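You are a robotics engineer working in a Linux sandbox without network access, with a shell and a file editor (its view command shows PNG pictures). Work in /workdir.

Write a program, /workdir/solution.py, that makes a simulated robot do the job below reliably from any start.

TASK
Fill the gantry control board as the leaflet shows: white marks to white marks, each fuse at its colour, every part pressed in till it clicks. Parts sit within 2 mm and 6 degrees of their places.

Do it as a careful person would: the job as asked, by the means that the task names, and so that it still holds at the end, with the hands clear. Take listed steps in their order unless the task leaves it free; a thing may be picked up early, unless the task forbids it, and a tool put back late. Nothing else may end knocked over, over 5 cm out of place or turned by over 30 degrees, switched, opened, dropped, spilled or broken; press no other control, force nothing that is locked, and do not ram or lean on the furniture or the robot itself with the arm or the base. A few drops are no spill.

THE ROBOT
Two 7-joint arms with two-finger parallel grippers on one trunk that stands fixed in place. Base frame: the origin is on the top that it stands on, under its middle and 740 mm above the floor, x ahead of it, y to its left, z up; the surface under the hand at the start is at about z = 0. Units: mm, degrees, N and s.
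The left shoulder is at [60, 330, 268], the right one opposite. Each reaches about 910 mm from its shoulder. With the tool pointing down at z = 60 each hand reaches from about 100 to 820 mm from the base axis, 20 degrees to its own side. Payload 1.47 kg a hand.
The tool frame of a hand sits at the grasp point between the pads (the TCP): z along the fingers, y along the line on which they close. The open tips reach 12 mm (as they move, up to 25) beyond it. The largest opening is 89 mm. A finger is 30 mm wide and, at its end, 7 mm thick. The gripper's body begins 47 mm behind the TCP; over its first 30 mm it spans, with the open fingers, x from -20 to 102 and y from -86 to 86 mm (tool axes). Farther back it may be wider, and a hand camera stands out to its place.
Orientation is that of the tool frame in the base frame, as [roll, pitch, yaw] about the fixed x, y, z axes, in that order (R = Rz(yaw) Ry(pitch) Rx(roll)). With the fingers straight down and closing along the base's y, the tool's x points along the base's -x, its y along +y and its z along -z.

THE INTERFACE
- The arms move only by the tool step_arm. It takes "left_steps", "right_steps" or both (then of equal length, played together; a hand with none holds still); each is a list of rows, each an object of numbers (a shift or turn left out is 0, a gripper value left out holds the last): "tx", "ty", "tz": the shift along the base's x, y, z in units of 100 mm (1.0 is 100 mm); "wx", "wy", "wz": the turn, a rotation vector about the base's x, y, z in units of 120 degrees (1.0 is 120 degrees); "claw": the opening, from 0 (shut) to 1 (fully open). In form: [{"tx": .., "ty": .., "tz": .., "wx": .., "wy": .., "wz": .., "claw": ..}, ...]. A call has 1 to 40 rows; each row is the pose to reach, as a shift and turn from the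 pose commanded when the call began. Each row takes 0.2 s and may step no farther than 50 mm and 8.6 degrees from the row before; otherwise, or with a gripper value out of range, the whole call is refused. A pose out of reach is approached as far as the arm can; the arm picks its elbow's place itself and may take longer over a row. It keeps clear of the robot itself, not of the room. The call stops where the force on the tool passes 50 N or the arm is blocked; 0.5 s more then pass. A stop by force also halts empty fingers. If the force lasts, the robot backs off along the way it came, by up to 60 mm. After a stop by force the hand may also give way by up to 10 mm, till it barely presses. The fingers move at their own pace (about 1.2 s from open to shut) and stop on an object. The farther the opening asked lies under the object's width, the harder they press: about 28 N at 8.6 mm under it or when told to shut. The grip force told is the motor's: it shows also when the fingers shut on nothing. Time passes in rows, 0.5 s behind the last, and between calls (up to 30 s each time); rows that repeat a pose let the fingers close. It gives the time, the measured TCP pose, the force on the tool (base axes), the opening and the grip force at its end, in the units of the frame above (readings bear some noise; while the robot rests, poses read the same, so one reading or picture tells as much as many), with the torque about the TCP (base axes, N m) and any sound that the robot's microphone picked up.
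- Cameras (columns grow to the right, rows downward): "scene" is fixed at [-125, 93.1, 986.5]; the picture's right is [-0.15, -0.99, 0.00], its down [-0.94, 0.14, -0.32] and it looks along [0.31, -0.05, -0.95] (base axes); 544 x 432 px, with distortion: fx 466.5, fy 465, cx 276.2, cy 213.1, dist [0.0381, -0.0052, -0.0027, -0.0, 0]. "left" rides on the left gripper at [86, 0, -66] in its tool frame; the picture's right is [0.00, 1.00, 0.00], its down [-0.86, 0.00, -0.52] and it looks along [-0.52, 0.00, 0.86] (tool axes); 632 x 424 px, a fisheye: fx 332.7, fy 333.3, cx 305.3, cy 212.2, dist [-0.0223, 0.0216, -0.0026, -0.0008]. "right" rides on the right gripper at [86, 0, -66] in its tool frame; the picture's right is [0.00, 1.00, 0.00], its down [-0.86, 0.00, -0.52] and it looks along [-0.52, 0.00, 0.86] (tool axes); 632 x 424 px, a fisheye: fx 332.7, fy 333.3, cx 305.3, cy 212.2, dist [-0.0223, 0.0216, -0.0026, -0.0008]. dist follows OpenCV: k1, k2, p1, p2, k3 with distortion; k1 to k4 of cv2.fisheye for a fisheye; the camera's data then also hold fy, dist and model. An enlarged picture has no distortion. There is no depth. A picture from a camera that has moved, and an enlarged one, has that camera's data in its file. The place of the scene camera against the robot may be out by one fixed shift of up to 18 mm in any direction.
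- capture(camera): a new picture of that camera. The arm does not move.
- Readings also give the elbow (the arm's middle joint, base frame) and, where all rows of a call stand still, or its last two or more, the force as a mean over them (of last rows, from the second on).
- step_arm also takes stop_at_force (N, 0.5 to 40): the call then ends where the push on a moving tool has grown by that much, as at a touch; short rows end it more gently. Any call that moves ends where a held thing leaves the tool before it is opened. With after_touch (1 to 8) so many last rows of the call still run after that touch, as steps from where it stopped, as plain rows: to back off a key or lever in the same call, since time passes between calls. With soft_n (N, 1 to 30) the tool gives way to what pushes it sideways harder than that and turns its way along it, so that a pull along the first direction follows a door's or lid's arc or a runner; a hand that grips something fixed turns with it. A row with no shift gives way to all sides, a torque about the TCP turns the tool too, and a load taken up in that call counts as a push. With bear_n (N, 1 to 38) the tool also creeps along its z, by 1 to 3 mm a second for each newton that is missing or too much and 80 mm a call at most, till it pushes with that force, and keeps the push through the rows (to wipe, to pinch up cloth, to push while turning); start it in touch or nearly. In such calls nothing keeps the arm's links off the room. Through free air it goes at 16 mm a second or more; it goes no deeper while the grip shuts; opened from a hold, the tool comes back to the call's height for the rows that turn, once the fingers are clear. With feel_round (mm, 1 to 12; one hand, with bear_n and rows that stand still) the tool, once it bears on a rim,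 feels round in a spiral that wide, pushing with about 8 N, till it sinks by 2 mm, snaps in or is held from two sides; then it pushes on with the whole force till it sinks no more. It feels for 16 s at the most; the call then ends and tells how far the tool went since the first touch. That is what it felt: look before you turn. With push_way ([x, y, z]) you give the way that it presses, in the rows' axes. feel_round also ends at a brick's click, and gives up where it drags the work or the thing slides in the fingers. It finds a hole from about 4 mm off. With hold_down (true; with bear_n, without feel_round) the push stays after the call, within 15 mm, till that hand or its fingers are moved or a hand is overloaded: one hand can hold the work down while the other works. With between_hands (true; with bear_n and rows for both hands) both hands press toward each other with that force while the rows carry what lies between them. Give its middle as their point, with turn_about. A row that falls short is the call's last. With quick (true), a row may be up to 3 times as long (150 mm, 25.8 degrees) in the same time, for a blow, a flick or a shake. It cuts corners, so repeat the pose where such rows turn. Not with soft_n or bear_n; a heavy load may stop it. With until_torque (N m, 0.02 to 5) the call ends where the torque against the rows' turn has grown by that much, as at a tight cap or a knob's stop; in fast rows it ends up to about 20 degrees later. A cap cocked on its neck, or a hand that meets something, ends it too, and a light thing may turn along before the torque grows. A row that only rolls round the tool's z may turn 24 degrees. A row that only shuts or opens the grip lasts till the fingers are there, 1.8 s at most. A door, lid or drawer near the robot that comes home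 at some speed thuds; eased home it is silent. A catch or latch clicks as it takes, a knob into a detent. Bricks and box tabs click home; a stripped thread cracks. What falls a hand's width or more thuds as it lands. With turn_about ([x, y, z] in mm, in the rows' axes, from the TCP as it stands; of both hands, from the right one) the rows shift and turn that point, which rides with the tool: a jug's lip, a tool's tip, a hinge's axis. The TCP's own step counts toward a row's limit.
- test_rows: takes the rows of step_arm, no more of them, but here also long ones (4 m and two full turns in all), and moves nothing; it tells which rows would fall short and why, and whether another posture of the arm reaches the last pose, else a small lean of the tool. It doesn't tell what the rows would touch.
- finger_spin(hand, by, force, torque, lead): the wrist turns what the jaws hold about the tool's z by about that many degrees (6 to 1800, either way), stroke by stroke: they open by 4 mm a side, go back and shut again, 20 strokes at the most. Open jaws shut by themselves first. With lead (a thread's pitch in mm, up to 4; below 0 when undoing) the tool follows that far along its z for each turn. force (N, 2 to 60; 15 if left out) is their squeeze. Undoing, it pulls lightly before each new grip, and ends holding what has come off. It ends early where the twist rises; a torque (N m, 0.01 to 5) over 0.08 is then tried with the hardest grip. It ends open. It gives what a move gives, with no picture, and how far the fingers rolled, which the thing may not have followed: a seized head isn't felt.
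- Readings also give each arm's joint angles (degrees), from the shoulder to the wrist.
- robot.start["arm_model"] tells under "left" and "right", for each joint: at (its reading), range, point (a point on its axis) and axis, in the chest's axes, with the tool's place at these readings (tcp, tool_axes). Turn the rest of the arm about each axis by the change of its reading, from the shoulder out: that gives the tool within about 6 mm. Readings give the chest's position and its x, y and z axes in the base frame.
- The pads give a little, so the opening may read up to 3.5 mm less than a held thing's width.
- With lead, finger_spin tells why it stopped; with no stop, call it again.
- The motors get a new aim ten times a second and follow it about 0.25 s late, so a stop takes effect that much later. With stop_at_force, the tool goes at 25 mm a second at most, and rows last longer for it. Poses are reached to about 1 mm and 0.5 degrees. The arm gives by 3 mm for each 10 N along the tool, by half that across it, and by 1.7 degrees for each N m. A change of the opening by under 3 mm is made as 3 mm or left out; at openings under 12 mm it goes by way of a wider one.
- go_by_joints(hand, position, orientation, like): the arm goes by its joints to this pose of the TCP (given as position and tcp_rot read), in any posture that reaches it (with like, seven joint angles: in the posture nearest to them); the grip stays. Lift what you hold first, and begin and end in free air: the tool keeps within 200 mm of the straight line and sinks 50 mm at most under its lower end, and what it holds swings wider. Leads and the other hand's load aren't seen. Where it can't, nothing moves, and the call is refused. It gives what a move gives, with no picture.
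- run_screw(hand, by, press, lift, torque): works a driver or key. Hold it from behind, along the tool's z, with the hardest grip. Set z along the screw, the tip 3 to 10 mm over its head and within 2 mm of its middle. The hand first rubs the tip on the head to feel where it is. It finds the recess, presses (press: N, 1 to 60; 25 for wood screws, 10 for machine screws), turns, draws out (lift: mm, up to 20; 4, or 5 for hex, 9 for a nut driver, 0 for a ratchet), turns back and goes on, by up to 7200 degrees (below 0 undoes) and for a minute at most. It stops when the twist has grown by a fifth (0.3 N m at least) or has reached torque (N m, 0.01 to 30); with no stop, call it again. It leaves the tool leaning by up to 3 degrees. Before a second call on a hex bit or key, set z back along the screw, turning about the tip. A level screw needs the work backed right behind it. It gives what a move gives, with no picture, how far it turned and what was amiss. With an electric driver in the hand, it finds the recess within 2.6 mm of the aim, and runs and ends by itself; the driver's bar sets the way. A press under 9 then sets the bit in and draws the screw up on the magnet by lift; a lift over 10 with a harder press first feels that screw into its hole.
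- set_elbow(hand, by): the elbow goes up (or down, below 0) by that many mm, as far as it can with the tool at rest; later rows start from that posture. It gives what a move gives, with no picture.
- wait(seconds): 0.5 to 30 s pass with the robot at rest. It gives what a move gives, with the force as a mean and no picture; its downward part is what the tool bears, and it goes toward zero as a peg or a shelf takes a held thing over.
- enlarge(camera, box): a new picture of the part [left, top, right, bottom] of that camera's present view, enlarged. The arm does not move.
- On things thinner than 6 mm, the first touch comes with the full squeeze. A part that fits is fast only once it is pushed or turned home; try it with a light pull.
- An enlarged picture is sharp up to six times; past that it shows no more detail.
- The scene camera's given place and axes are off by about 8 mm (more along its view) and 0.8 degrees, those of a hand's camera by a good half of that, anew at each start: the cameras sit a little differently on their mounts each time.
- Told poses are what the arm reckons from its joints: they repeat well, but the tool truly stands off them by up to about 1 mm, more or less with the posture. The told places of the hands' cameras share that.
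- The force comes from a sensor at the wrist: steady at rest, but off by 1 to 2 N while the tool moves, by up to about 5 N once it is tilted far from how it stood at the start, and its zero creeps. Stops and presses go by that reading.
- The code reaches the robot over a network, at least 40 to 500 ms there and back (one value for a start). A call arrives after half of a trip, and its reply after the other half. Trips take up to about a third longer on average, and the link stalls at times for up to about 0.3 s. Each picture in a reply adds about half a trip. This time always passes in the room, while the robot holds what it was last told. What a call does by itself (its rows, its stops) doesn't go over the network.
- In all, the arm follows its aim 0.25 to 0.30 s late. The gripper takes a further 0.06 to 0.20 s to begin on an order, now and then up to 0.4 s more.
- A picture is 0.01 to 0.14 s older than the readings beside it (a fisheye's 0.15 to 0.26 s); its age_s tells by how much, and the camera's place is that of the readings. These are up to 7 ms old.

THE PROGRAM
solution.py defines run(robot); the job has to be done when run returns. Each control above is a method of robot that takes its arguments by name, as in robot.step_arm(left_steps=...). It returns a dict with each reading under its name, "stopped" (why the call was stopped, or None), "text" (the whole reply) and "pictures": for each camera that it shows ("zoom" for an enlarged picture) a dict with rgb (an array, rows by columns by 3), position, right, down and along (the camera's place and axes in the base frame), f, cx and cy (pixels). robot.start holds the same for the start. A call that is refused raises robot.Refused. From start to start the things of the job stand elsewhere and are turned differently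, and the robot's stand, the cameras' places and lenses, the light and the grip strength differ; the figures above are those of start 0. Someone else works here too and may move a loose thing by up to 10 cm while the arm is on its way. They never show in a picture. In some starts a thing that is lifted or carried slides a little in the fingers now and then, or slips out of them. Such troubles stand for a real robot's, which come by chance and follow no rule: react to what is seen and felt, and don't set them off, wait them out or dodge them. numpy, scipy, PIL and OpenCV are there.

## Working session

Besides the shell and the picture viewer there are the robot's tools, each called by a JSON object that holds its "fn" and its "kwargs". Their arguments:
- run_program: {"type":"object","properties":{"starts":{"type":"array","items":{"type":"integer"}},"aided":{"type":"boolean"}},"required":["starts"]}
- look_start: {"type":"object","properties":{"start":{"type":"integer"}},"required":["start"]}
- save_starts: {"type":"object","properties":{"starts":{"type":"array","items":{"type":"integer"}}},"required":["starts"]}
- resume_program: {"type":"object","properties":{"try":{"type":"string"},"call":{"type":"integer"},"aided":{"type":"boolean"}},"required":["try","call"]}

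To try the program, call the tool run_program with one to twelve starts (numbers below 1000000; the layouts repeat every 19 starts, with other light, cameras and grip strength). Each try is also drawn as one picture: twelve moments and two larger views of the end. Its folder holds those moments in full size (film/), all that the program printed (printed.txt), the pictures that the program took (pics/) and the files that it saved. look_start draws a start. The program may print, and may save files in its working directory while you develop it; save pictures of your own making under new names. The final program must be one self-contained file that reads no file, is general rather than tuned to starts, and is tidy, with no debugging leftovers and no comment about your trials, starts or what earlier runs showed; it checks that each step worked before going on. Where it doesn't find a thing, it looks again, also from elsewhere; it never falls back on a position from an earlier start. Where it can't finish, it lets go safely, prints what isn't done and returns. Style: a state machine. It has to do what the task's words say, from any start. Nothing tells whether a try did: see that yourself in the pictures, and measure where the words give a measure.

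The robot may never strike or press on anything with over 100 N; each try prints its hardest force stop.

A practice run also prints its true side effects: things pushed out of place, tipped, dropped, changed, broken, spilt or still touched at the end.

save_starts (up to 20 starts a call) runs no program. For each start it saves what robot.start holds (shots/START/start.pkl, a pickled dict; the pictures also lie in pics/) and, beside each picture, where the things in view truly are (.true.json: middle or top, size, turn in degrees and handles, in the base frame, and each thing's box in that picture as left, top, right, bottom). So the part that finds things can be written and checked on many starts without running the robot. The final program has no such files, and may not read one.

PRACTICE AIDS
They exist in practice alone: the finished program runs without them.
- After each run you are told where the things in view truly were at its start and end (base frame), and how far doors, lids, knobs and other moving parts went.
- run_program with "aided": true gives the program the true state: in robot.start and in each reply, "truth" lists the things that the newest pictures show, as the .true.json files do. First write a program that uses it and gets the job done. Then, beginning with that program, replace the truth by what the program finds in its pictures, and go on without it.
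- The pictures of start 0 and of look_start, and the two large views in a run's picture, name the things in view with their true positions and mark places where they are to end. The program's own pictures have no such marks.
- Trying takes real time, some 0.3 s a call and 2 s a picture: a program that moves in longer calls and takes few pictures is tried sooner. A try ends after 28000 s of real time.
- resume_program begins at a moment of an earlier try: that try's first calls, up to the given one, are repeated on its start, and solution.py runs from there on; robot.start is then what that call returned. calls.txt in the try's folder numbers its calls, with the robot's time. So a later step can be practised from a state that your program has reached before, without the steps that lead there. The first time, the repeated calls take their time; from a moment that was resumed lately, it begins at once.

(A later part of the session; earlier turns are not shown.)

{"fn": "run_program", "kwargs": {"starts": [4], "aided": true}}

```text
start 4: the program ran to its end; ended at 2 s after 7 calls; force stops 0; side effects: none; picture: runs/003_start4/film.png
truly, at the start (base frame, mm): purple stepper driver middle [368.0, 275.0, 12.0], turned -123.0 degrees; green terminal block middle [449.0, -266.0, 12.0], turned 97.0 degrees; purple stepper driver middle [424.0, 258.0, 12.0], turned 77.0 degrees; green terminal block middle [403.0, -23.0, 7.0], turned 89.0 degrees; purple stepper driver middle [167.0, 234.0, 12.0], turned 119.0 degrees; green terminal block middle [426.0, -159.0, 12.0], turned -113.0 degrees; red fuse middle [132.0, 13.0, 3.0], turned 177.0 degrees; blue fuse middle [246.0, -140.0, 3.0], turned 121.0 degrees; yellow fuse middle [153.0,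 -71.0, 3.0], turned -120.0 degrees; black relay middle [301.0, 215.0, 18.0], turned 177.0 degrees; black relay middle [239.0, 209.0, 18.0], turned -5.0 degrees; blue processor module middle [483.0, 329.0, 10.0], turned 140.0 degrees; brown capacitor middle [438.0, -80.0, 9.0], turned 39.0 degrees; control board leaflet middle [577.0, 33.0, 133.0], turned -90.0 degrees; pink parts holder middle [335.0, -195.0, 8.0], turned -90.0 degrees; dark output flange middle [302.0, 550.0, 26.0], turned -80.0 degrees
truly, at the end (base frame, mm): purple stepper driver middle [368.0, 275.0, 12.0], turned -123.0 degrees; green terminal block middle [449.0, -266.0, 12.0], turned 97.0 degrees; purple stepper driver middle [424.0, 258.0, 12.0], turned 77.0 degrees; green terminal block middle [403.0, -23.0, 7.0], turned 89.0 degrees; purple stepper driver middle [167.0, 234.0, 12.0], turned 119.0 degrees; green terminal block middle [426.0, -159.0, 12.0], turned -113.0 degrees; red fuse middle [132.0, 13.0, 3.0], turned 177.0 degrees; blue fuse middle [246.0, -140.0, 3.0], turned 121.0 degrees; yellow fuse middle [153.0, -71.0, 3.0], turned -120.0 degrees; black relay middle [301.0, 215.0, 18.0], turned 177.0 degrees; black relay middle [239.0, 209.0, 18.0], turned -5.0 degrees; blue processor module middle [483.0, 329.0, 10.0], turned 140.0 degrees; brown capacitor middle [438.0, -80.0, 9.0], turned 39.0 degrees; control board leaflet middle [577.0, 33.0, 133.0], turned -90.0 degrees; dark output flange middle [302.0, 550.0, 26.0], turned -80.0 degrees; pink parts holder middle [335.0, -195.0, 8.0], turned -90.0 degrees
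9.7, 'cx': 243.1, 'cy': 461.6, 'age_s': 0.027, 'rgb': (435, 544, 3)}
2.10 times; it has an f, cx and cy of its own
leaf zoom {'position': array([-112.6,   70.4, 1002.6]), 'right': array([ 0.0107, -0.9999,  0.    ]), 'down': array([-0.8949, -0.0096, -0.4462]), 'along': array([ 0.4462,  0.0048, -0.8949]), 'f': 2440.1, 'cx': 444.1, 'cy': 816.5, 'age_s': 0.027, 'rgb': (435, 544, 3)}
4.20 times; it has an f, cx and cy of its own
board zoom {'position': array([-112.6,   70.4, 1002.6]), 'right': array([ 0.0107, -0.9999,  0.    ]), 'down': array([-0.8949, -0.0096, -0.4462]), 'along': array([ 0.4462,  0.0048, -0.8949]), 'f': 1978.2, 'cx': 225.1, 'cy': 91.4, 'age_s': 0.027, 'rgb': (435, 544, 3)}
3.40 times; it has an f, cx and cy of its own
hold zoom {'position': array([-112.6,   70.4, 1002.6]), 'right': array([ 0.0107, -0.9999,  0.    ]), 'down': array([-0.8949, -0.0096, -0.4462]), 'along': array([ 0.4462,  0.0048, -0.8949]), 'f': 2294.4, 'cx': -215.1, 'cy': 209.7, 'age_s': 0.026, 'rgb': (435, 544, 3)}
3.95 times; it has an f, cx and cy of its own
time: 1.6
left_position: [383.0, 358.9, 287.3]
left_tcp_rot: [179.9, 0.4, -179.9]
left_ft_force: [0.1, 0.4, 0.3]
left_wrist_torque: [-0.05, 0.0, 0.0]
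left_gripper_width: 88.8
left_grip_force: 0.1
left_joint angles: [-104.9, 63.5, 130.6, 131.4, -43.7, 97.9, -140.0]
left_elbow: [34.8, 579.0, 428.9]
right_position: [511.8, -60.8, 275.8]
right_tcp_rot: [180.0, -0.1, -179.9]
right_ft_force: [0.0, 0.1, 0.0]
right_wrist_torque: [-0.02, 0.0, 0.0]
right_gripper_width: 88.8
right_grip_force: 0.1
right_joint angles: [8.9, 10.3, 24.1, 97.4, -4.4, 73.3, -146.2]
right_elbow: [155.2, -292.9, 548.0]
left joints allow a turn about the tool's z of: [70.0, -350.0]
chest position: [-0.1, -0.0, 268.1]
chest axes: [[1.0, 0.0001, 0.0], [-0.0001, 1.0, 0.0], [0.0, 0.0, 1.0]]
cap left {'position': array([296.3, 359.3, 352.9]), 'right': array([-5.0e-04,  1.0e+00,  1.4e-03]), 'down': array([ 8.532e-01, -3.000e-04,  5.216e-01]), 'along': array([ 0.5216,  0.0015, -0.8532]), 'f': 332.7, 'cx': 305.3, 'cy': 212.2, 'fy': 333.3, 'dist': array([-0.0223,  0.0216, -0.0026, -0.0008]), 'model': 'fisheye', 'age_s': 0.24, 'rgb': (424, 632, 3)}
taken
cap zoom {'position': array([296.5, 359.3, 353.1]), 'right': array([-3.0e-04,  1.0e+00,  1.2e-03]), 'down': array([ 8.538e-01, -4.000e-04,  5.206e-01]), 'along': array([ 0.5206,  0.0013, -0.8538]), 'f': 587.0, 'cx': 824.6, 'cy': 351.6, 'age_s': 0.25, 'rgb': (632, 632, 3)}
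1.76 times; it has an f, cx and cy of its own
```

```bash
cd /workdir; ls -R runs/003_start4 | head -50; head -c 3000 runs/003_start4/printed.txt; cat runs/003_start4/calls.txt
```

```text
runs/003_start4:
calls.txt
film
film.png
pics
printed.txt
solution.py

runs/003_start4/film:
00_0s.png
01_0s.png
02_0s.png
03_0s.png
04_0s.png
05_0s.png
06_2s.png
07_2s.png
08_2s.png
09_2s.png
10_2s.png
11_2s.png

runs/003_start4/pics:
000_left.json
000_left.png
000_right.json
000_right.png
000_scene.json
000_scene.png
001_zoom.json
001_zoom.png
002_zoom.json
002_zoom.png
003_zoom.json
003_zoom.png
004_zoom.json
004_zoom.png
006_left.json
006_left.png
007_zoom.json
007_zoom.png
['stopped', 'text', 'time', 'left_position', 'left_tcp_rot', 'left_ft_force', 'left_wrist_torque', 'left_gripper_width', 'left_grip_force', 'left_joint angles', 'left_elbow', 'right_position', 'right_tcp_rot', 'right_ft_force', 'right_wrist_torque', 'right_gripper_width', 'right_grip_force', 'right_joint angles', 'right_elbow', 'chest position', 'chest axes', 'truth', 'pictures', 'arm_model']
[{'name': 'purple stepper driver', 'centre': [368.0, 275.0, 12.0], 'size': [20.0, 23.0, 23.0], 'yaw': -123.0, 'tilt': 0, 'foot_top_z': [0.0, 23.0]}, {'name': 'green terminal block', 'centre': [449.0, -266.0, 12.0], 'size': [22.0, 13.0, 24.0], 'yaw': 97.0, 'tilt': 0, 'foot_top_z': [0.0, 24.0]}, {'name': 'purple stepper driver', 'centre': [424.0, 258.0, 12.0], 'size': [20.0, 23.0, 23.0], 'yaw': 77.0, 'tilt': 0, 'foot_top_z': [0.0, 23.0]}, {'name': 'green terminal block', 'centre': [403.0, -23.0, 7.0], 'size': [22.0, 13.0, 24.0], 'yaw': 89.0, 'tilt': 90, 'foot_top_z': [0.0, 13.0]}, {'name': 'purple stepper driver', 'centre': [167.0, 234.0, 12.0], 'size': [20.0, 23.0, 23.0], 'yaw': 119.0, 'tilt': 0, 'foot_top_z': [0.0, 23.0]},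 {'name': 'green terminal block', 'centre': [426.0, -159.0, 12.0], 'size': [22.0, 13.0, 24.0], 'yaw': -113.0, 'tilt': 0, 'foot_top_z': [0.0, 24.0]}, {'name': 'red fuse', 'centre': [132.0, 13.0, 3.0], 'size': [5.0, 19.0, 20.0], 'yaw': 177.0, 'tilt': 90, 'foot_top_z': [0.0, 5.0]}, {'name': 'blue fuse', 'centre': [246.0, -140.0, 3.0], 'size': [5.0, 19.0, 20.0], 'yaw': 121.0, 'tilt': 90, 'foot_top_z': [0.0, 5.0]}, {'name': 'yellow fuse', 'centre': [153.0, -71.0, 3.0], 'size': [5.0, 19.0, 20.0], 'yaw': -120.0, 'tilt': 90, 'foot_top_z': [0.0, 5.0]}, {'name': 'black relay', 'centre': [301.0, 215.0, 18.0], 'size': [27.0, 27.0, 35.0], 'yaw': 177.0, 'tilt': 0, 'foot_top_z': [0.0, 35.0]}, {'name': 'black relay', 'centre': [239.0, 209.0, 18.0], 'size': [27.0, 27.0, 35.0], 'yaw': -5.0, 'tilt': 0, 'foot_top_z': [0.0, 35.0]}, {'name': 'blue processor module', 'centre': [483.0, 329.0, 10.0], 'size': [22.0, 50.0, 19.0], 'yaw': 140.0, 'tilt': 0, 'foot_top_z': [0.0, 19.0]}, {'name': 'brown capacitor', 'centre': [438.0, -80.0, 9.0], 'size': [18.0, 18.0, 39.0], 'yaw': 39.0, 'tilt': 90, 'foot_top_z': [0.0, 18.0]}, {'name': 'control board leaflet', 'centre': [577.0, 33.0, 133.0], 'size': [420.0, 193.0, 265.0], 'yaw': -90.0, 'tilt': 0, 'foot_top_z': [0.0, 265.0]}, {'name': 'pink parts holder', 'centre': [335.0, -195.0, 8.0], 'size': [132.0, 96.0, 16.0], 'yaw': -90.0, 'tilt': 0, 'foot_top_z': [0.0, 16.0]}, {'name': 'dark output flange', 'centre': [302.0, 550.0, 26.0], 'size': [50.0, 50.0, 52.0], 'yaw': -80.0, 'tilt': 0, 'foot_top_z': [0.0, 53.0]}]
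['Refused', 'start']
leaf zoom {'position': array([-112.6,   70.4, 1002.6]), 'right': array([ 0.0107, -0.9999,  0.    ]), 'down': array([-0.8949, -0.0096, -0.4462]), 'along': array([ 0.4462,  0.0048, -0.8949]), 'f': 1219.7, 'cx': 243.1, 'cy': 461.6, 'age_s': 0.027, 'rgb': (435, 544, 3)}
2.10 times; it has an f, cx and cy 1 0.1 s enlarge
2 0.2 s enlarge
3 0.3 s enlarge
4 0.4 s enlarge
5 1.6 s step_arm
6 1.7 s capture
7 1.8 s enlarge
```

View /workdir/runs/003_start4/pics/003_zoom.png

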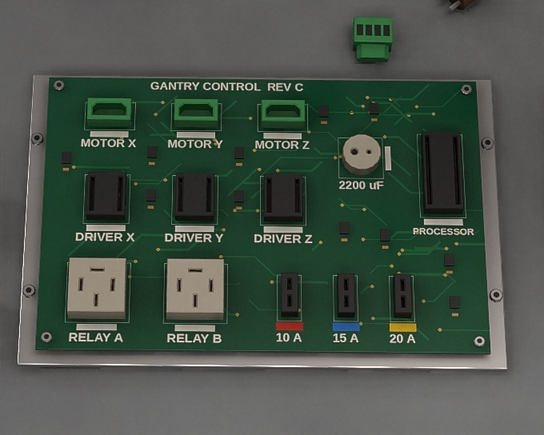

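View /workdir/runs/003_start4/pics/001_zoom.png

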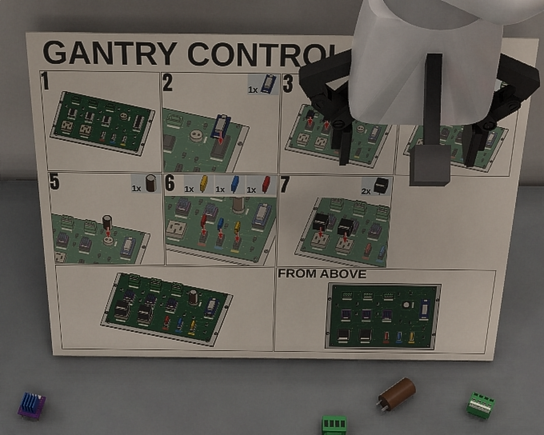

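View /workdir/runs/003_start4/film.png

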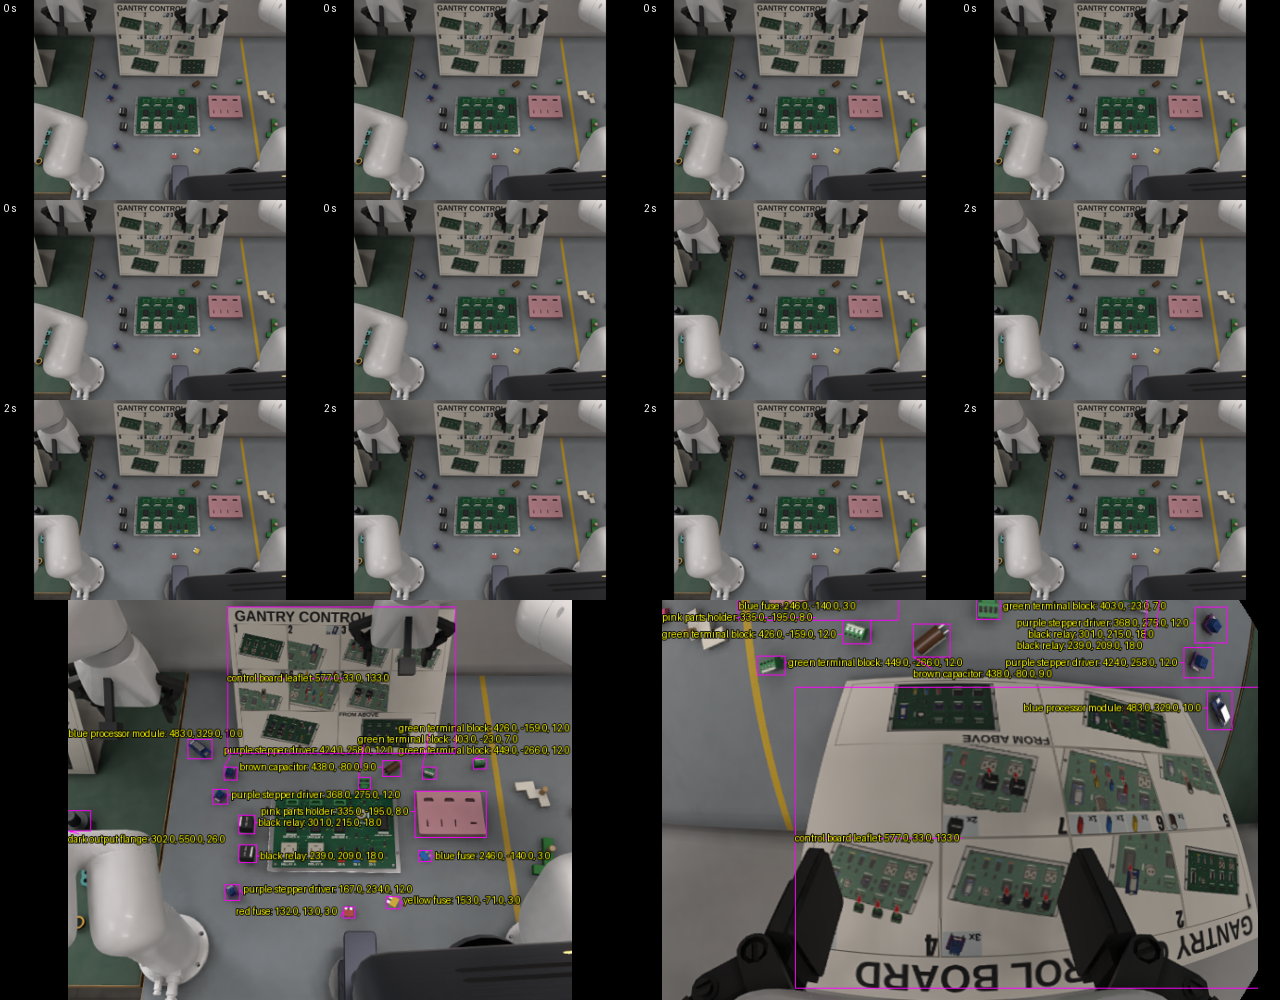

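```bash
cd /workdir; cat > dev/h.py <<'E'
import numpy as np, cv2, pickle, os
from scipy.spatial.transform import Rotation as Rot
def Rrpy(r): return Rot.from_euler('xyz',r,degrees=True).as_matrix()
def Rz(a): return Rot.from_euler('z',a,degrees=True).as_matrix()
def Ry(a): return Rot.from_euler('y',a,degrees=True).as_matrix()
def Rx(a): return Rot.from_euler('x',a,degrees=True).as_matrix()
DOWN=np.diag([-1.,1,-1])
CAM=np.array([86,0,-66.])
def project(p,X):
    X=np.atleast_2d(X)-p['position']
    c=np.stack([X@p['right'],X@p['down'],X@p['along']],1)
    if p.get('model')=='fisheye':
        r=np.hypot(c[:,0],c[:,1])+1e-9; t=np.arctan2(r,c[:,2]); k=p['dist']
        s=t*(1+k[0]*t**2+k[1]*t**4+k[2]*t**6+k[3]*t**8)/r
        x,y=c[:,0]*s,c[:,1]*s
    else:
        x,y=c[:,0]/c[:,2],c[:,1]/c[:,2]
        if 'dist' in p:
            k=p['dist'];r2=x*x+y*y;g=1+k[0]*r2+k[1]*r2*r2+k[4]*r2**3
            x,y=x*g+2*k[2]*x*y+k[3]*(r2+2*x*x),y*g+k[2]*(r2+2*y*y)+2*k[3]*x*y
    return np.stack([x*p['f']+p['cx'],y*p.get('fy',p['f'])+p['cy']],1)
class B:
    def __init__(s,robot):
        s.r=robot; s.last=dict(robot.start); s.log=[]
    def pose(s,h): return np.array(s.last[h+'_position'],float),Rrpy(s.last[h+'_tcp_rot'])
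    def upd(s,r):
        s.last.update(r); return r
    def rows(s,h,p,R,claw=None,step=45,turn=8,hold=0):
        p0,R0=s.pose(h); d=np.array(p,float)-p0; w=Rot.from_matrix(R@R0.T).as_rotvec(degrees=True)
        n=int(max(1,np.ceil(np.linalg.norm(d)/step),np.ceil(np.linalg.norm(w)/turn)))
        out=[]
        for i in list(range(1,n+1))+[n]*hold:
            a=d*i/n/100;b=w*i/n/120
            r=dict(tx=a[0],ty=a[1],tz=a[2],wx=b[0],wy=b[1],wz=b[2])
            r={k:float(v) for k,v in r.items()}
            if claw is not None: r['claw']=claw
            out.append(r)
        return out
    def move(s,h,p,R=None,claw=None,step=45,turn=8,hold=0,**k):
        if R is None: R=s.pose(h)[1]
        r=s.upd(s.r.step_arm(**{h+'_steps':s.rows(h,p,R,claw,step,turn,hold)},**k))
        if r['stopped']: print('STOP',r['stopped'])
        return r
    def cam(s,h):
        p,R=s.pose(h)
        a=np.array([-.52,0,.8542]);d=np.array([-.8542,0,-.52])
        c=dict(s.r.start['pictures'][h]) if h in s.r.start.get('pictures',{}) else dict(f=332.7,cx=305.3,cy=212.2,fy=333.3,dist=[-0.0223, 0.0216, -0.0026, -0.0008],model='fisheye')
        c.update(position=p+R@CAM,right=R[:,1],down=R@d,along=R@a); return c
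    def zoom(s,h,X,rad,tag=None):
        c=s.cam(h); u=project(c,X)[0]; r=rad*c['f']/np.linalg.norm(np.array(X)-c['position'])
        box=[int(max(0,u[0]-r)),int(max(0,u[1]-r)),int(min(632,u[0]+r)),int(min(424,u[1]+r))]
        p=s.r.enlarge(camera=h,box=box)['pictures']['zoom']
        s.log.append((tag,h,s.pose(h),p)); return p
    def cap(s,h,tag=None):
        p=s.r.capture(camera=h)['pictures'][h]; s.log.append((tag,h,s.pose(h),p)); return p
    def look(s,h,X,R,dist):
        a=R@np.array([-.52,0,.8542]); return s.move(h,np.array(X)-a*dist-R@CAM,R,hold=1)
    def save(s,n): pickle.dump(s.log,open(n,'wb'))
E
cat > solution.py <<'E'
import sys,os,time; sys.path.insert(0,'/workdir/dev')
from h import *
def run(robot):
    print(os.getcwd(), os.cpu_count())
    b=B(robot); t0=time.time()
    b.move('left',[350,450,350],DOWN)
    b.move('right',[380,-30,330],DOWN)
    b.move('right',[330,33,300],DOWN@Ry(15))
    b.cap('right','leaf')
    n=np.array([0.57,0,0.82])
    for X in ([630,130,200],[630,-70,200],[580,130,130],[580,-70,130],[520,130,50],[520,-70,50]):
        b.zoom('right',X,110,'leaf')
    R=DOWN@Ry(31)
    b.look('right',[290,50,10],R,230)
    print(b.last['text'])
    b.cap('right','board')
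    b.zoom('right',[290,50,10],150,'board')
    for x in (330,250):
        for y in (130,50,-30): b.zoom('right',[x,y,15],55,'board')
    print(time.time()-t0)
    b.save('log.pkl')
E
```

```text
(no output)
```

{"fn": "run_program", "kwargs": {"starts": [4], "aided": true}}

```text
start 4: the program ran to its end; ended at 7 s after 19 calls; force stops 0; side effects: none; picture: runs/004_start4/film.png
truly, at the start (base frame, mm): purple stepper driver middle [368.0, 275.0, 12.0], turned -123.0 degrees; green terminal block middle [449.0, -266.0, 12.0], turned 97.0 degrees; purple stepper driver middle [424.0, 258.0, 12.0], turned 77.0 degrees; green terminal block middle [403.0, -23.0, 7.0], turned 89.0 degrees; purple stepper driver middle [167.0, 234.0, 12.0], turned 119.0 degrees; green terminal block middle [426.0, -159.0, 12.0], turned -113.0 degrees; red fuse middle [132.0, 13.0, 3.0], turned 177.0 degrees; blue fuse middle [246.0, -140.0, 3.0], turned 121.0 degrees; yellow fuse middle [153.0, -71.0, 3.0], turned -120.0 degrees; black relay middle [301.0, 215.0, 18.0], turned 177.0 degrees; black relay middle [239.0, 209.0, 18.0], turned -5.0 degrees; blue processor module middle [483.0, 329.0, 10.0], turned 140.0 degrees; brown capacitor middle [438.0, -80.0, 9.0], turned 39.0 degrees; control board leaflet middle [577.0, 33.0, 133.0], turned -90.0 degrees; pink parts holder middle [335.0, -195.0, 8.0], turned -90.0 degrees; dark output flange middle [302.0, 550.0, 26.0], turned -80.0 degrees
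truly, at the end (base frame, mm): purple stepper driver middle [368.0, 275.0, 12.0], turned -123.0 degrees; green terminal block middle [449.0, -266.0, 12.0], turned 97.0 degrees; purple stepper driver middle [424.0, 258.0, 12.0], turned 77.0 degrees; green terminal block middle [403.0, -23.0, 7.0], turned 89.0 degrees; purple stepper driver middle [167.0, 234.0, 12.0], turned 119.0 degrees; green terminal block middle [426.0, -159.0, 12.0], turned -113.0 degrees; red fuse middle [132.0, 13.0, 3.0], turned 177.0 degrees; blue fuse middle [246.0, -140.0, 3.0], turned 121.0 degrees; yellow fuse middle [153.0, -71.0, 3.0], turned -120.0 degrees; black relay middle [301.0, 215.0, 18.0], turned 177.0 degrees; black relay middle [239.0, 209.0, 18.0], turned -5.0 degrees; blue processor module middle [483.0, 329.0, 10.0], turned 140.0 degrees; brown capacitor middle [438.0, -80.0, 9.0], turned 39.0 degrees; control board leaflet middle [577.0, 33.0, 133.0], turned -90.0 degrees; pink parts holder middle [335.0, -195.0, 8.0], turned -90.0 degrees; dark output flange middle [302.0, 550.0, 26.0], turned -80.0 degrees
/workdir/runs/004_start4 2
time: 6.4
left_position: [349.6, 450.2, 350.3]
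left_tcp_rot: [-180.0, 0.1, -180.0]
left_ft_force: [0.2, -0.2, 0.2]
left_wrist_torque: [0.03, 0.02, 0.0]
left_gripper_width: 88.8
left_grip_force: 0.2
left_joint angles: [-113.4, 66.4, 136.5, 121.3, -42.6, 111.0, -152.5]
left_elbow: [-8.2, 577.0, 419.9]
right_position: [329.0, 49.5, 138.3]
right_tcp_rot: [179.9, -31.0, 179.7]
right_ft_force: [-0.2, -0.2, -0.1]
right_wrist_torque: [0.03, -0.01, -0.01]
right_gripper_width: 88.8
right_grip_force: 0.0
right_joint angles: [17.3, 24.4, 30.9, 105.2, 10.9, 74.9, -136.3]
right_elbow: [206.9, -256.0, 515.8]
right joints allow a turn about the tool's z of: [320.0, -90.0]
chest position: [-0.1, -0.0, 268.1]
chest axes: [[1.0, 0.0, 0.0], [0.0, 1.0, 0.0], [0.0, 0.0, 1.0]]
12.839396238327026
```

```bash
cd /workdir; cat > dev/mont.py <<'E'
import sys,pickle,numpy as np,cv2
def mont(ims,cols,size,out,labels=None):
    L=[]
    for k,i in enumerate(ims):
        s=size/max(i.shape[:2]); j=cv2.resize(i,None,fx=s,fy=s,interpolation=cv2.INTER_AREA if s<1 else cv2.INTER_CUBIC)
        if j.ndim==2: j=np.dstack([j]*3)
        c=np.zeros((size,size,3),np.uint8); c[:j.shape[0],:j.shape[1]]=j[:size,:size]
        if labels: cv2.putText(c,str(labels[k]),(3,14),0,0.45,(255,255,0),1)
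        L.append(c)
    while len(L)%cols: L.append(np.zeros_like(L[0]))
    cv2.imwrite(out,np.vstack([np.hstack(L[i:i+cols]) for i in range(0,len(L),cols)])[:,:,::-1])
E
python3 - <<'E'
import sys; sys.path.insert(0,'dev')
from mont import *
L=pickle.load(open('runs/004_start4/log.pkl','rb'))
print([(l[0],l[3]['rgb'].shape,l[3]['f']) for l in L])
mont([l[3]['rgb'][::-1,::-1] for l in L[1:7]],2,600,'viz/a.png')
mont([l[3]['rgb'][::-1,::-1] for l in L[9:15]],3,600,'viz/b.png')
E
```

```text
[('leaf', (424, 632, 3), 332.7), ('leaf', (632, 632, 3), 918.0), ('leaf', (632, 632, 3), 908.0), ('leaf', (632, 632, 3), 918.6), ('leaf', (632, 632, 3), 912.1), ('leaf', (632, 632, 3), 935.6), ('leaf', (632, 632, 3), 935.6), ('board', (424, 632, 3), 332.7), ('board', (632, 632, 3), 336.5), ('board', (632, 632, 3), 1103.4), ('board', (632, 632, 3), 1199.8), ('board', (632, 632, 3), 1107.8), ('board', (632, 632, 3), 1100.9), ('board', (632, 632, 3), 1196.8), ('board', (632, 632, 3), 1097.4)]
```

View /workdir/viz/a.png

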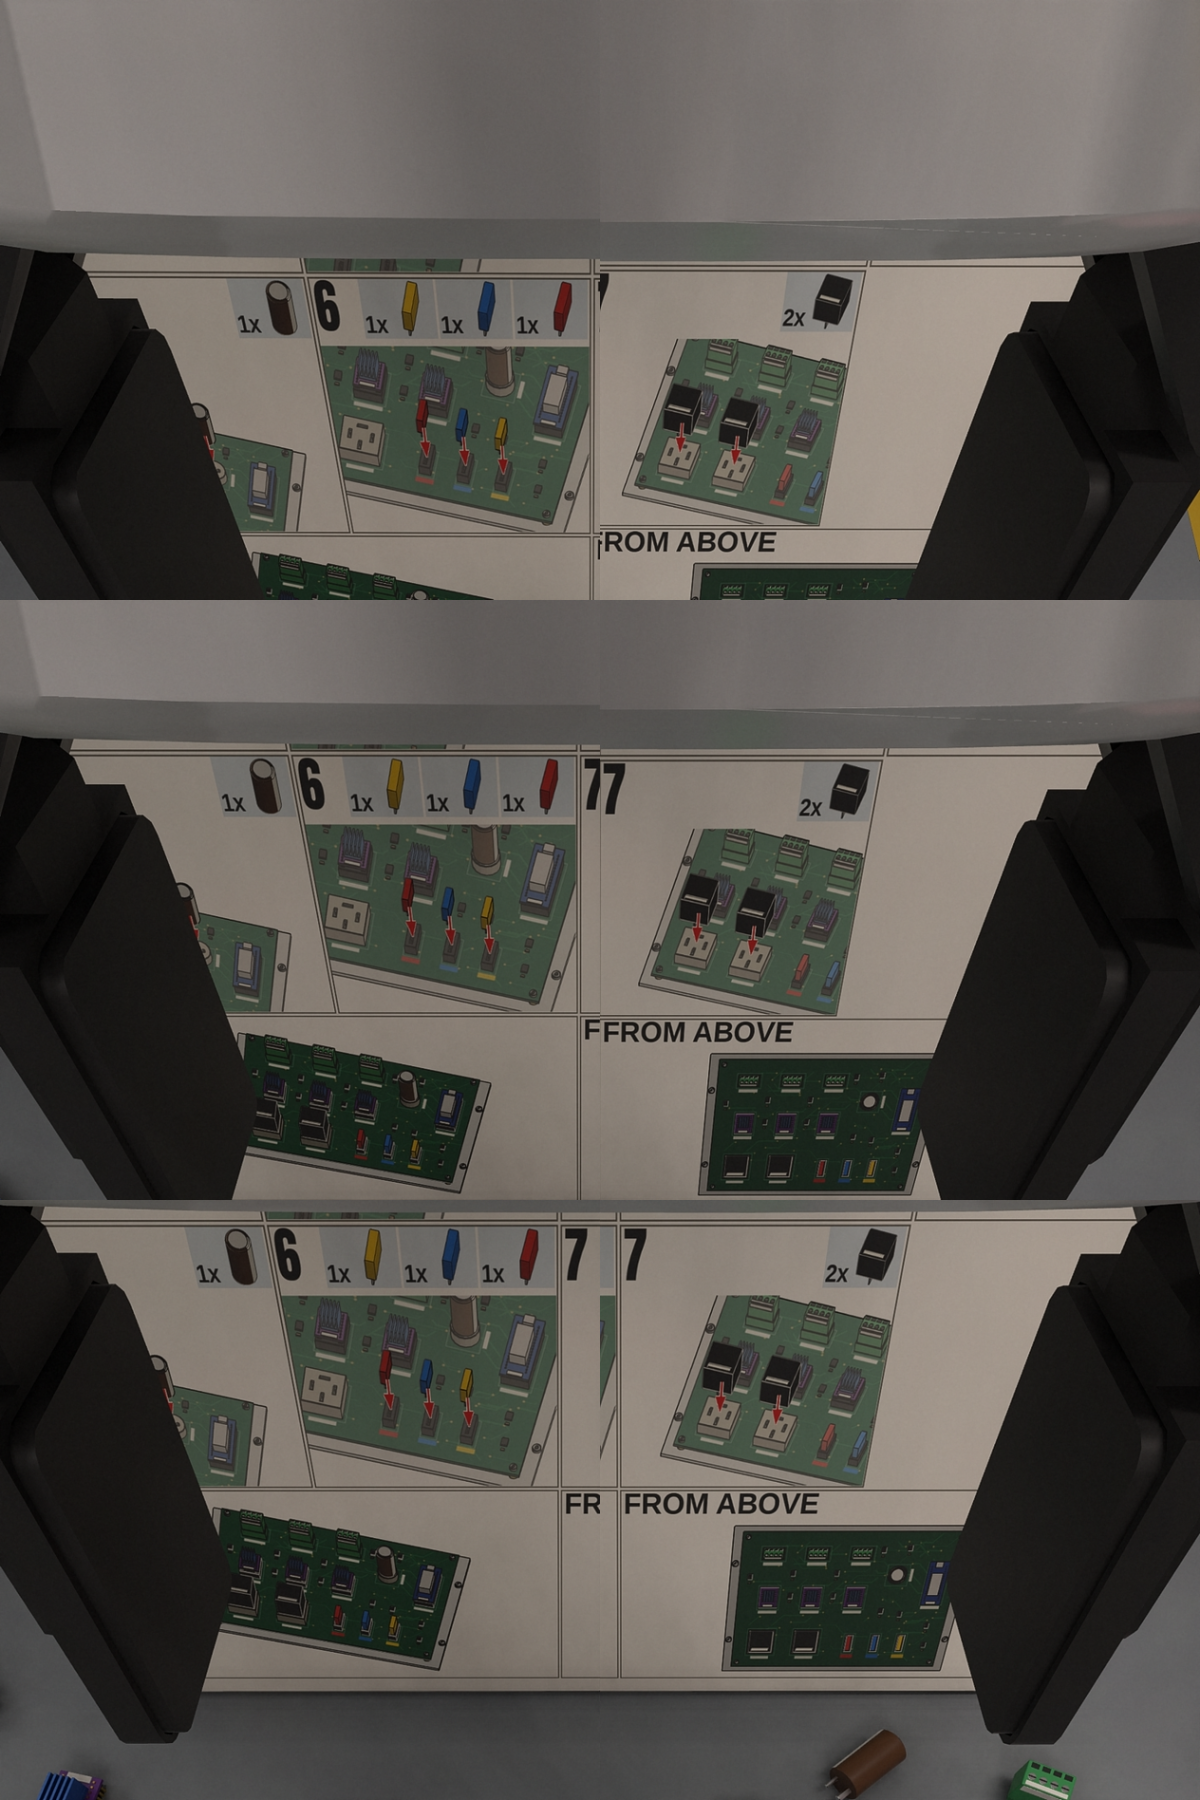

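View /workdir/viz/b.png

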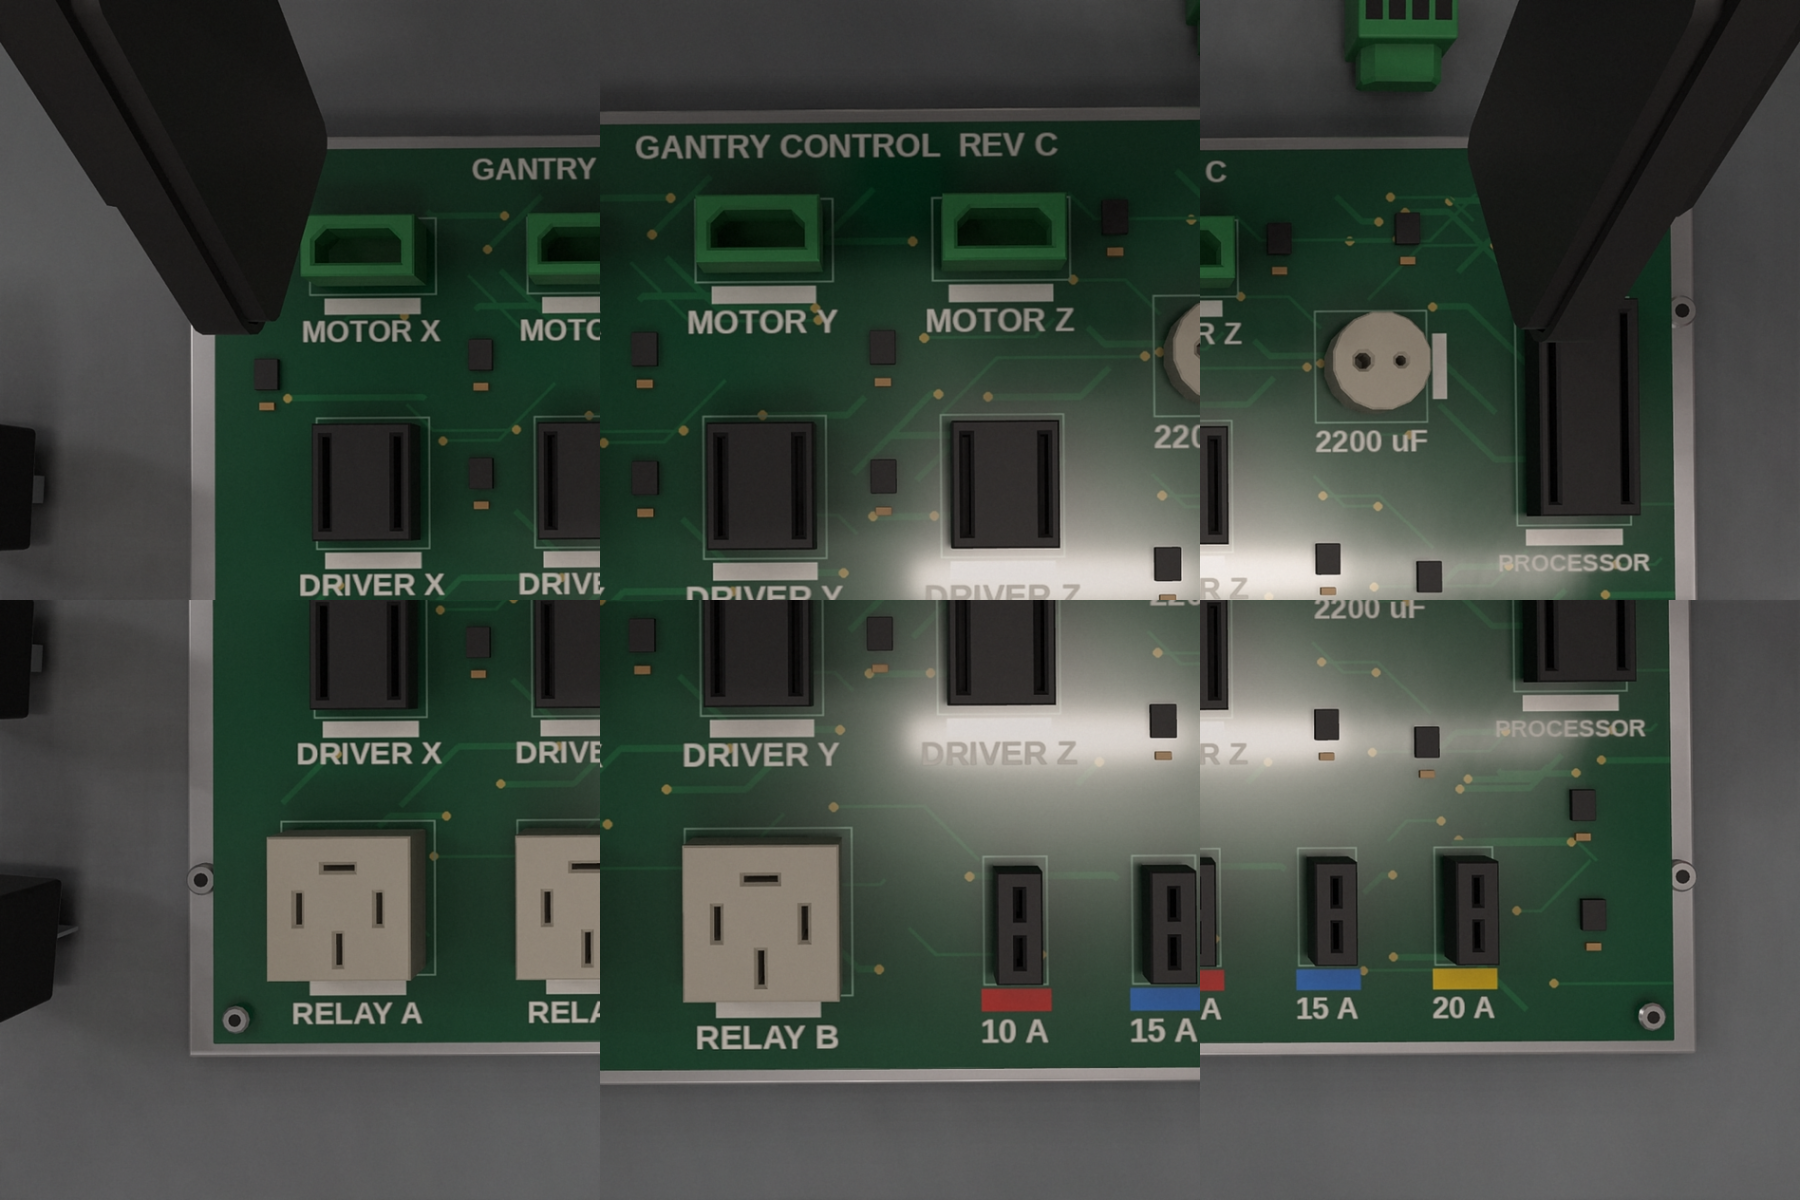

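```bash
cd /workdir; cat > solution.py <<'E'
import sys,os,time; sys.path.insert(0,'/workdir/dev')
from h import *
def run(robot):
    b=B(robot); t0=time.time()
    b.move('left',[350,450,350],DOWN)
    b.move('right',[380,-30,330],DOWN)
    def views(h,X,tag,rad,yaws=(0,-60,60),d=190):
        b.look(h,X,DOWN@Ry(31),d); b.zoom(h,X,rad,tag)
        for y in yaws:
            b.look(h,X,Rz(y)@DOWN@Ry(-10),d+20); b.zoom(h,X,rad,tag)
    # board, for geometry
    for y,t,dx,dy in ((0,31,0,0),(40,10,0,0),(-40,10,0,0),(0,0,-20,0),(90,10,0,0),(0,40,0,0)):
        b.look('right',[290+dx,50+dy,10],Rz(y)@DOWN@Ry(t),260)
        for x in (325,255):
            for yy in (115,-15): b.zoom('right',[x,yy,15],70,'board')
    views('right',[403,-23,7],'tlie',25)
    views('right',[438,-80,9],'cap',28)
    views('right',[426,-159,12],'term',25,(0,-60,60,120))
    views('right',[335,-195,8],'holder',80,(0,))
    views('right',[246,-140,3],'fuse',22)
    b.move('right',[350,-250,300],DOWN)
    views('left',[368,275,12],'drv',25,(0,-60,-120,50))
    views('left',[301,215,18],'relay',30,(0,-60,-120,50))
    b.move('left',[400,329,250],DOWN)
    views('left',[483,329,10],'proc',35,(0,-45,-90,45))
    print(time.time()-t0)
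    b.save('log.pkl')
E
```

```text
(no output)
```

{"fn": "run_program", "kwargs": {"starts": [4]}}

```text
start 4: the program ran to its end; ended at 109 s after 102 calls; force stops 0; side effects: none; picture: runs/005_start4/film.png
truly, at the start (base frame, mm): purple stepper driver middle [368.0, 275.0, 12.0], turned -123.0 degrees; green terminal block middle [449.0, -266.0, 12.0], turned 97.0 degrees; purple stepper driver middle [424.0, 258.0, 12.0], turned 77.0 degrees; green terminal block middle [403.0, -23.0, 7.0], turned 89.0 degrees; purple stepper driver middle [167.0, 234.0, 12.0], turned 119.0 degrees; green terminal block middle [426.0, -159.0, 12.0], turned -113.0 degrees; red fuse middle [132.0, 13.0, 3.0], turned 177.0 degrees; blue fuse middle [246.0, -140.0, 3.0], turned 121.0 degrees; yellow fuse middle [153.0, -71.0, 3.0], turned -120.0 degrees; black relay middle [301.0, 215.0, 18.0], turned 177.0 degrees; black relay middle [239.0, 209.0, 18.0], turned -5.0 degrees; blue processor module middle [483.0, 329.0, 10.0], turned 140.0 degrees; brown capacitor middle [438.0, -80.0, 9.0], turned 39.0 degrees; control board leaflet middle [577.0, 33.0, 133.0], turned -90.0 degrees; pink parts holder middle [335.0, -195.0, 8.0], turned -90.0 degrees; dark output flange middle [302.0, 550.0, 26.0], turned -80.0 degrees
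truly, at the end (base frame, mm): purple stepper driver middle [368.0, 275.0, 12.0], turned -123.0 degrees; green terminal block middle [449.0, -266.0, 12.0], turned 97.0 degrees; purple stepper driver middle [424.0, 258.0, 12.0], turned 77.0 degrees; green terminal block middle [403.0, -23.0, 7.0], turned 89.0 degrees; purple stepper driver middle [167.0, 234.0, 12.0], turned 119.0 degrees; green terminal block middle [426.0, -159.0, 12.0], turned -113.0 degrees; red fuse middle [132.0, 13.0, 3.0], turned 177.0 degrees; blue fuse middle [246.0, -140.0, 3.0], turned 121.0 degrees; yellow fuse middle [153.0, -71.0, 3.0], turned -120.0 degrees; black relay middle [301.0, 215.0, 18.0], turned 177.0 degrees; black relay middle [239.0, 209.0, 18.0], turned -5.0 degrees; blue processor module middle [483.0, 329.0, 10.0], turned 140.0 degrees; brown capacitor middle [438.0, -80.0, 9.0], turned 39.0 degrees; control board leaflet middle [582.0, 31.0, 133.0], turned -89.0 degrees; pink parts holder middle [335.0, -195.0, 8.0], turned -90.0 degrees; dark output flange middle [302.0, 550.0, 26.0], turned -80.0 degrees
84.07333040237427
```

```bash
cd /workdir; python3 - <<'E'
import sys; sys.path.insert(0,'dev')
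from mont import *
L=pickle.load(open('runs/005_start4/log.pkl','rb'))
f=lambda ts:[l[3]['rgb'][::-1,::-1] for l in L if l[0] in ts]
mont(f(['tlie','cap'])+f(['term'])[:4]+f(['fuse']),4,360,'viz/a.png')
mont(f(['drv','relay','proc']),5,340,'viz/b.png')
mont(f(['holder']),2,500,'viz/c.png')
E
```

```text
(no output)
```

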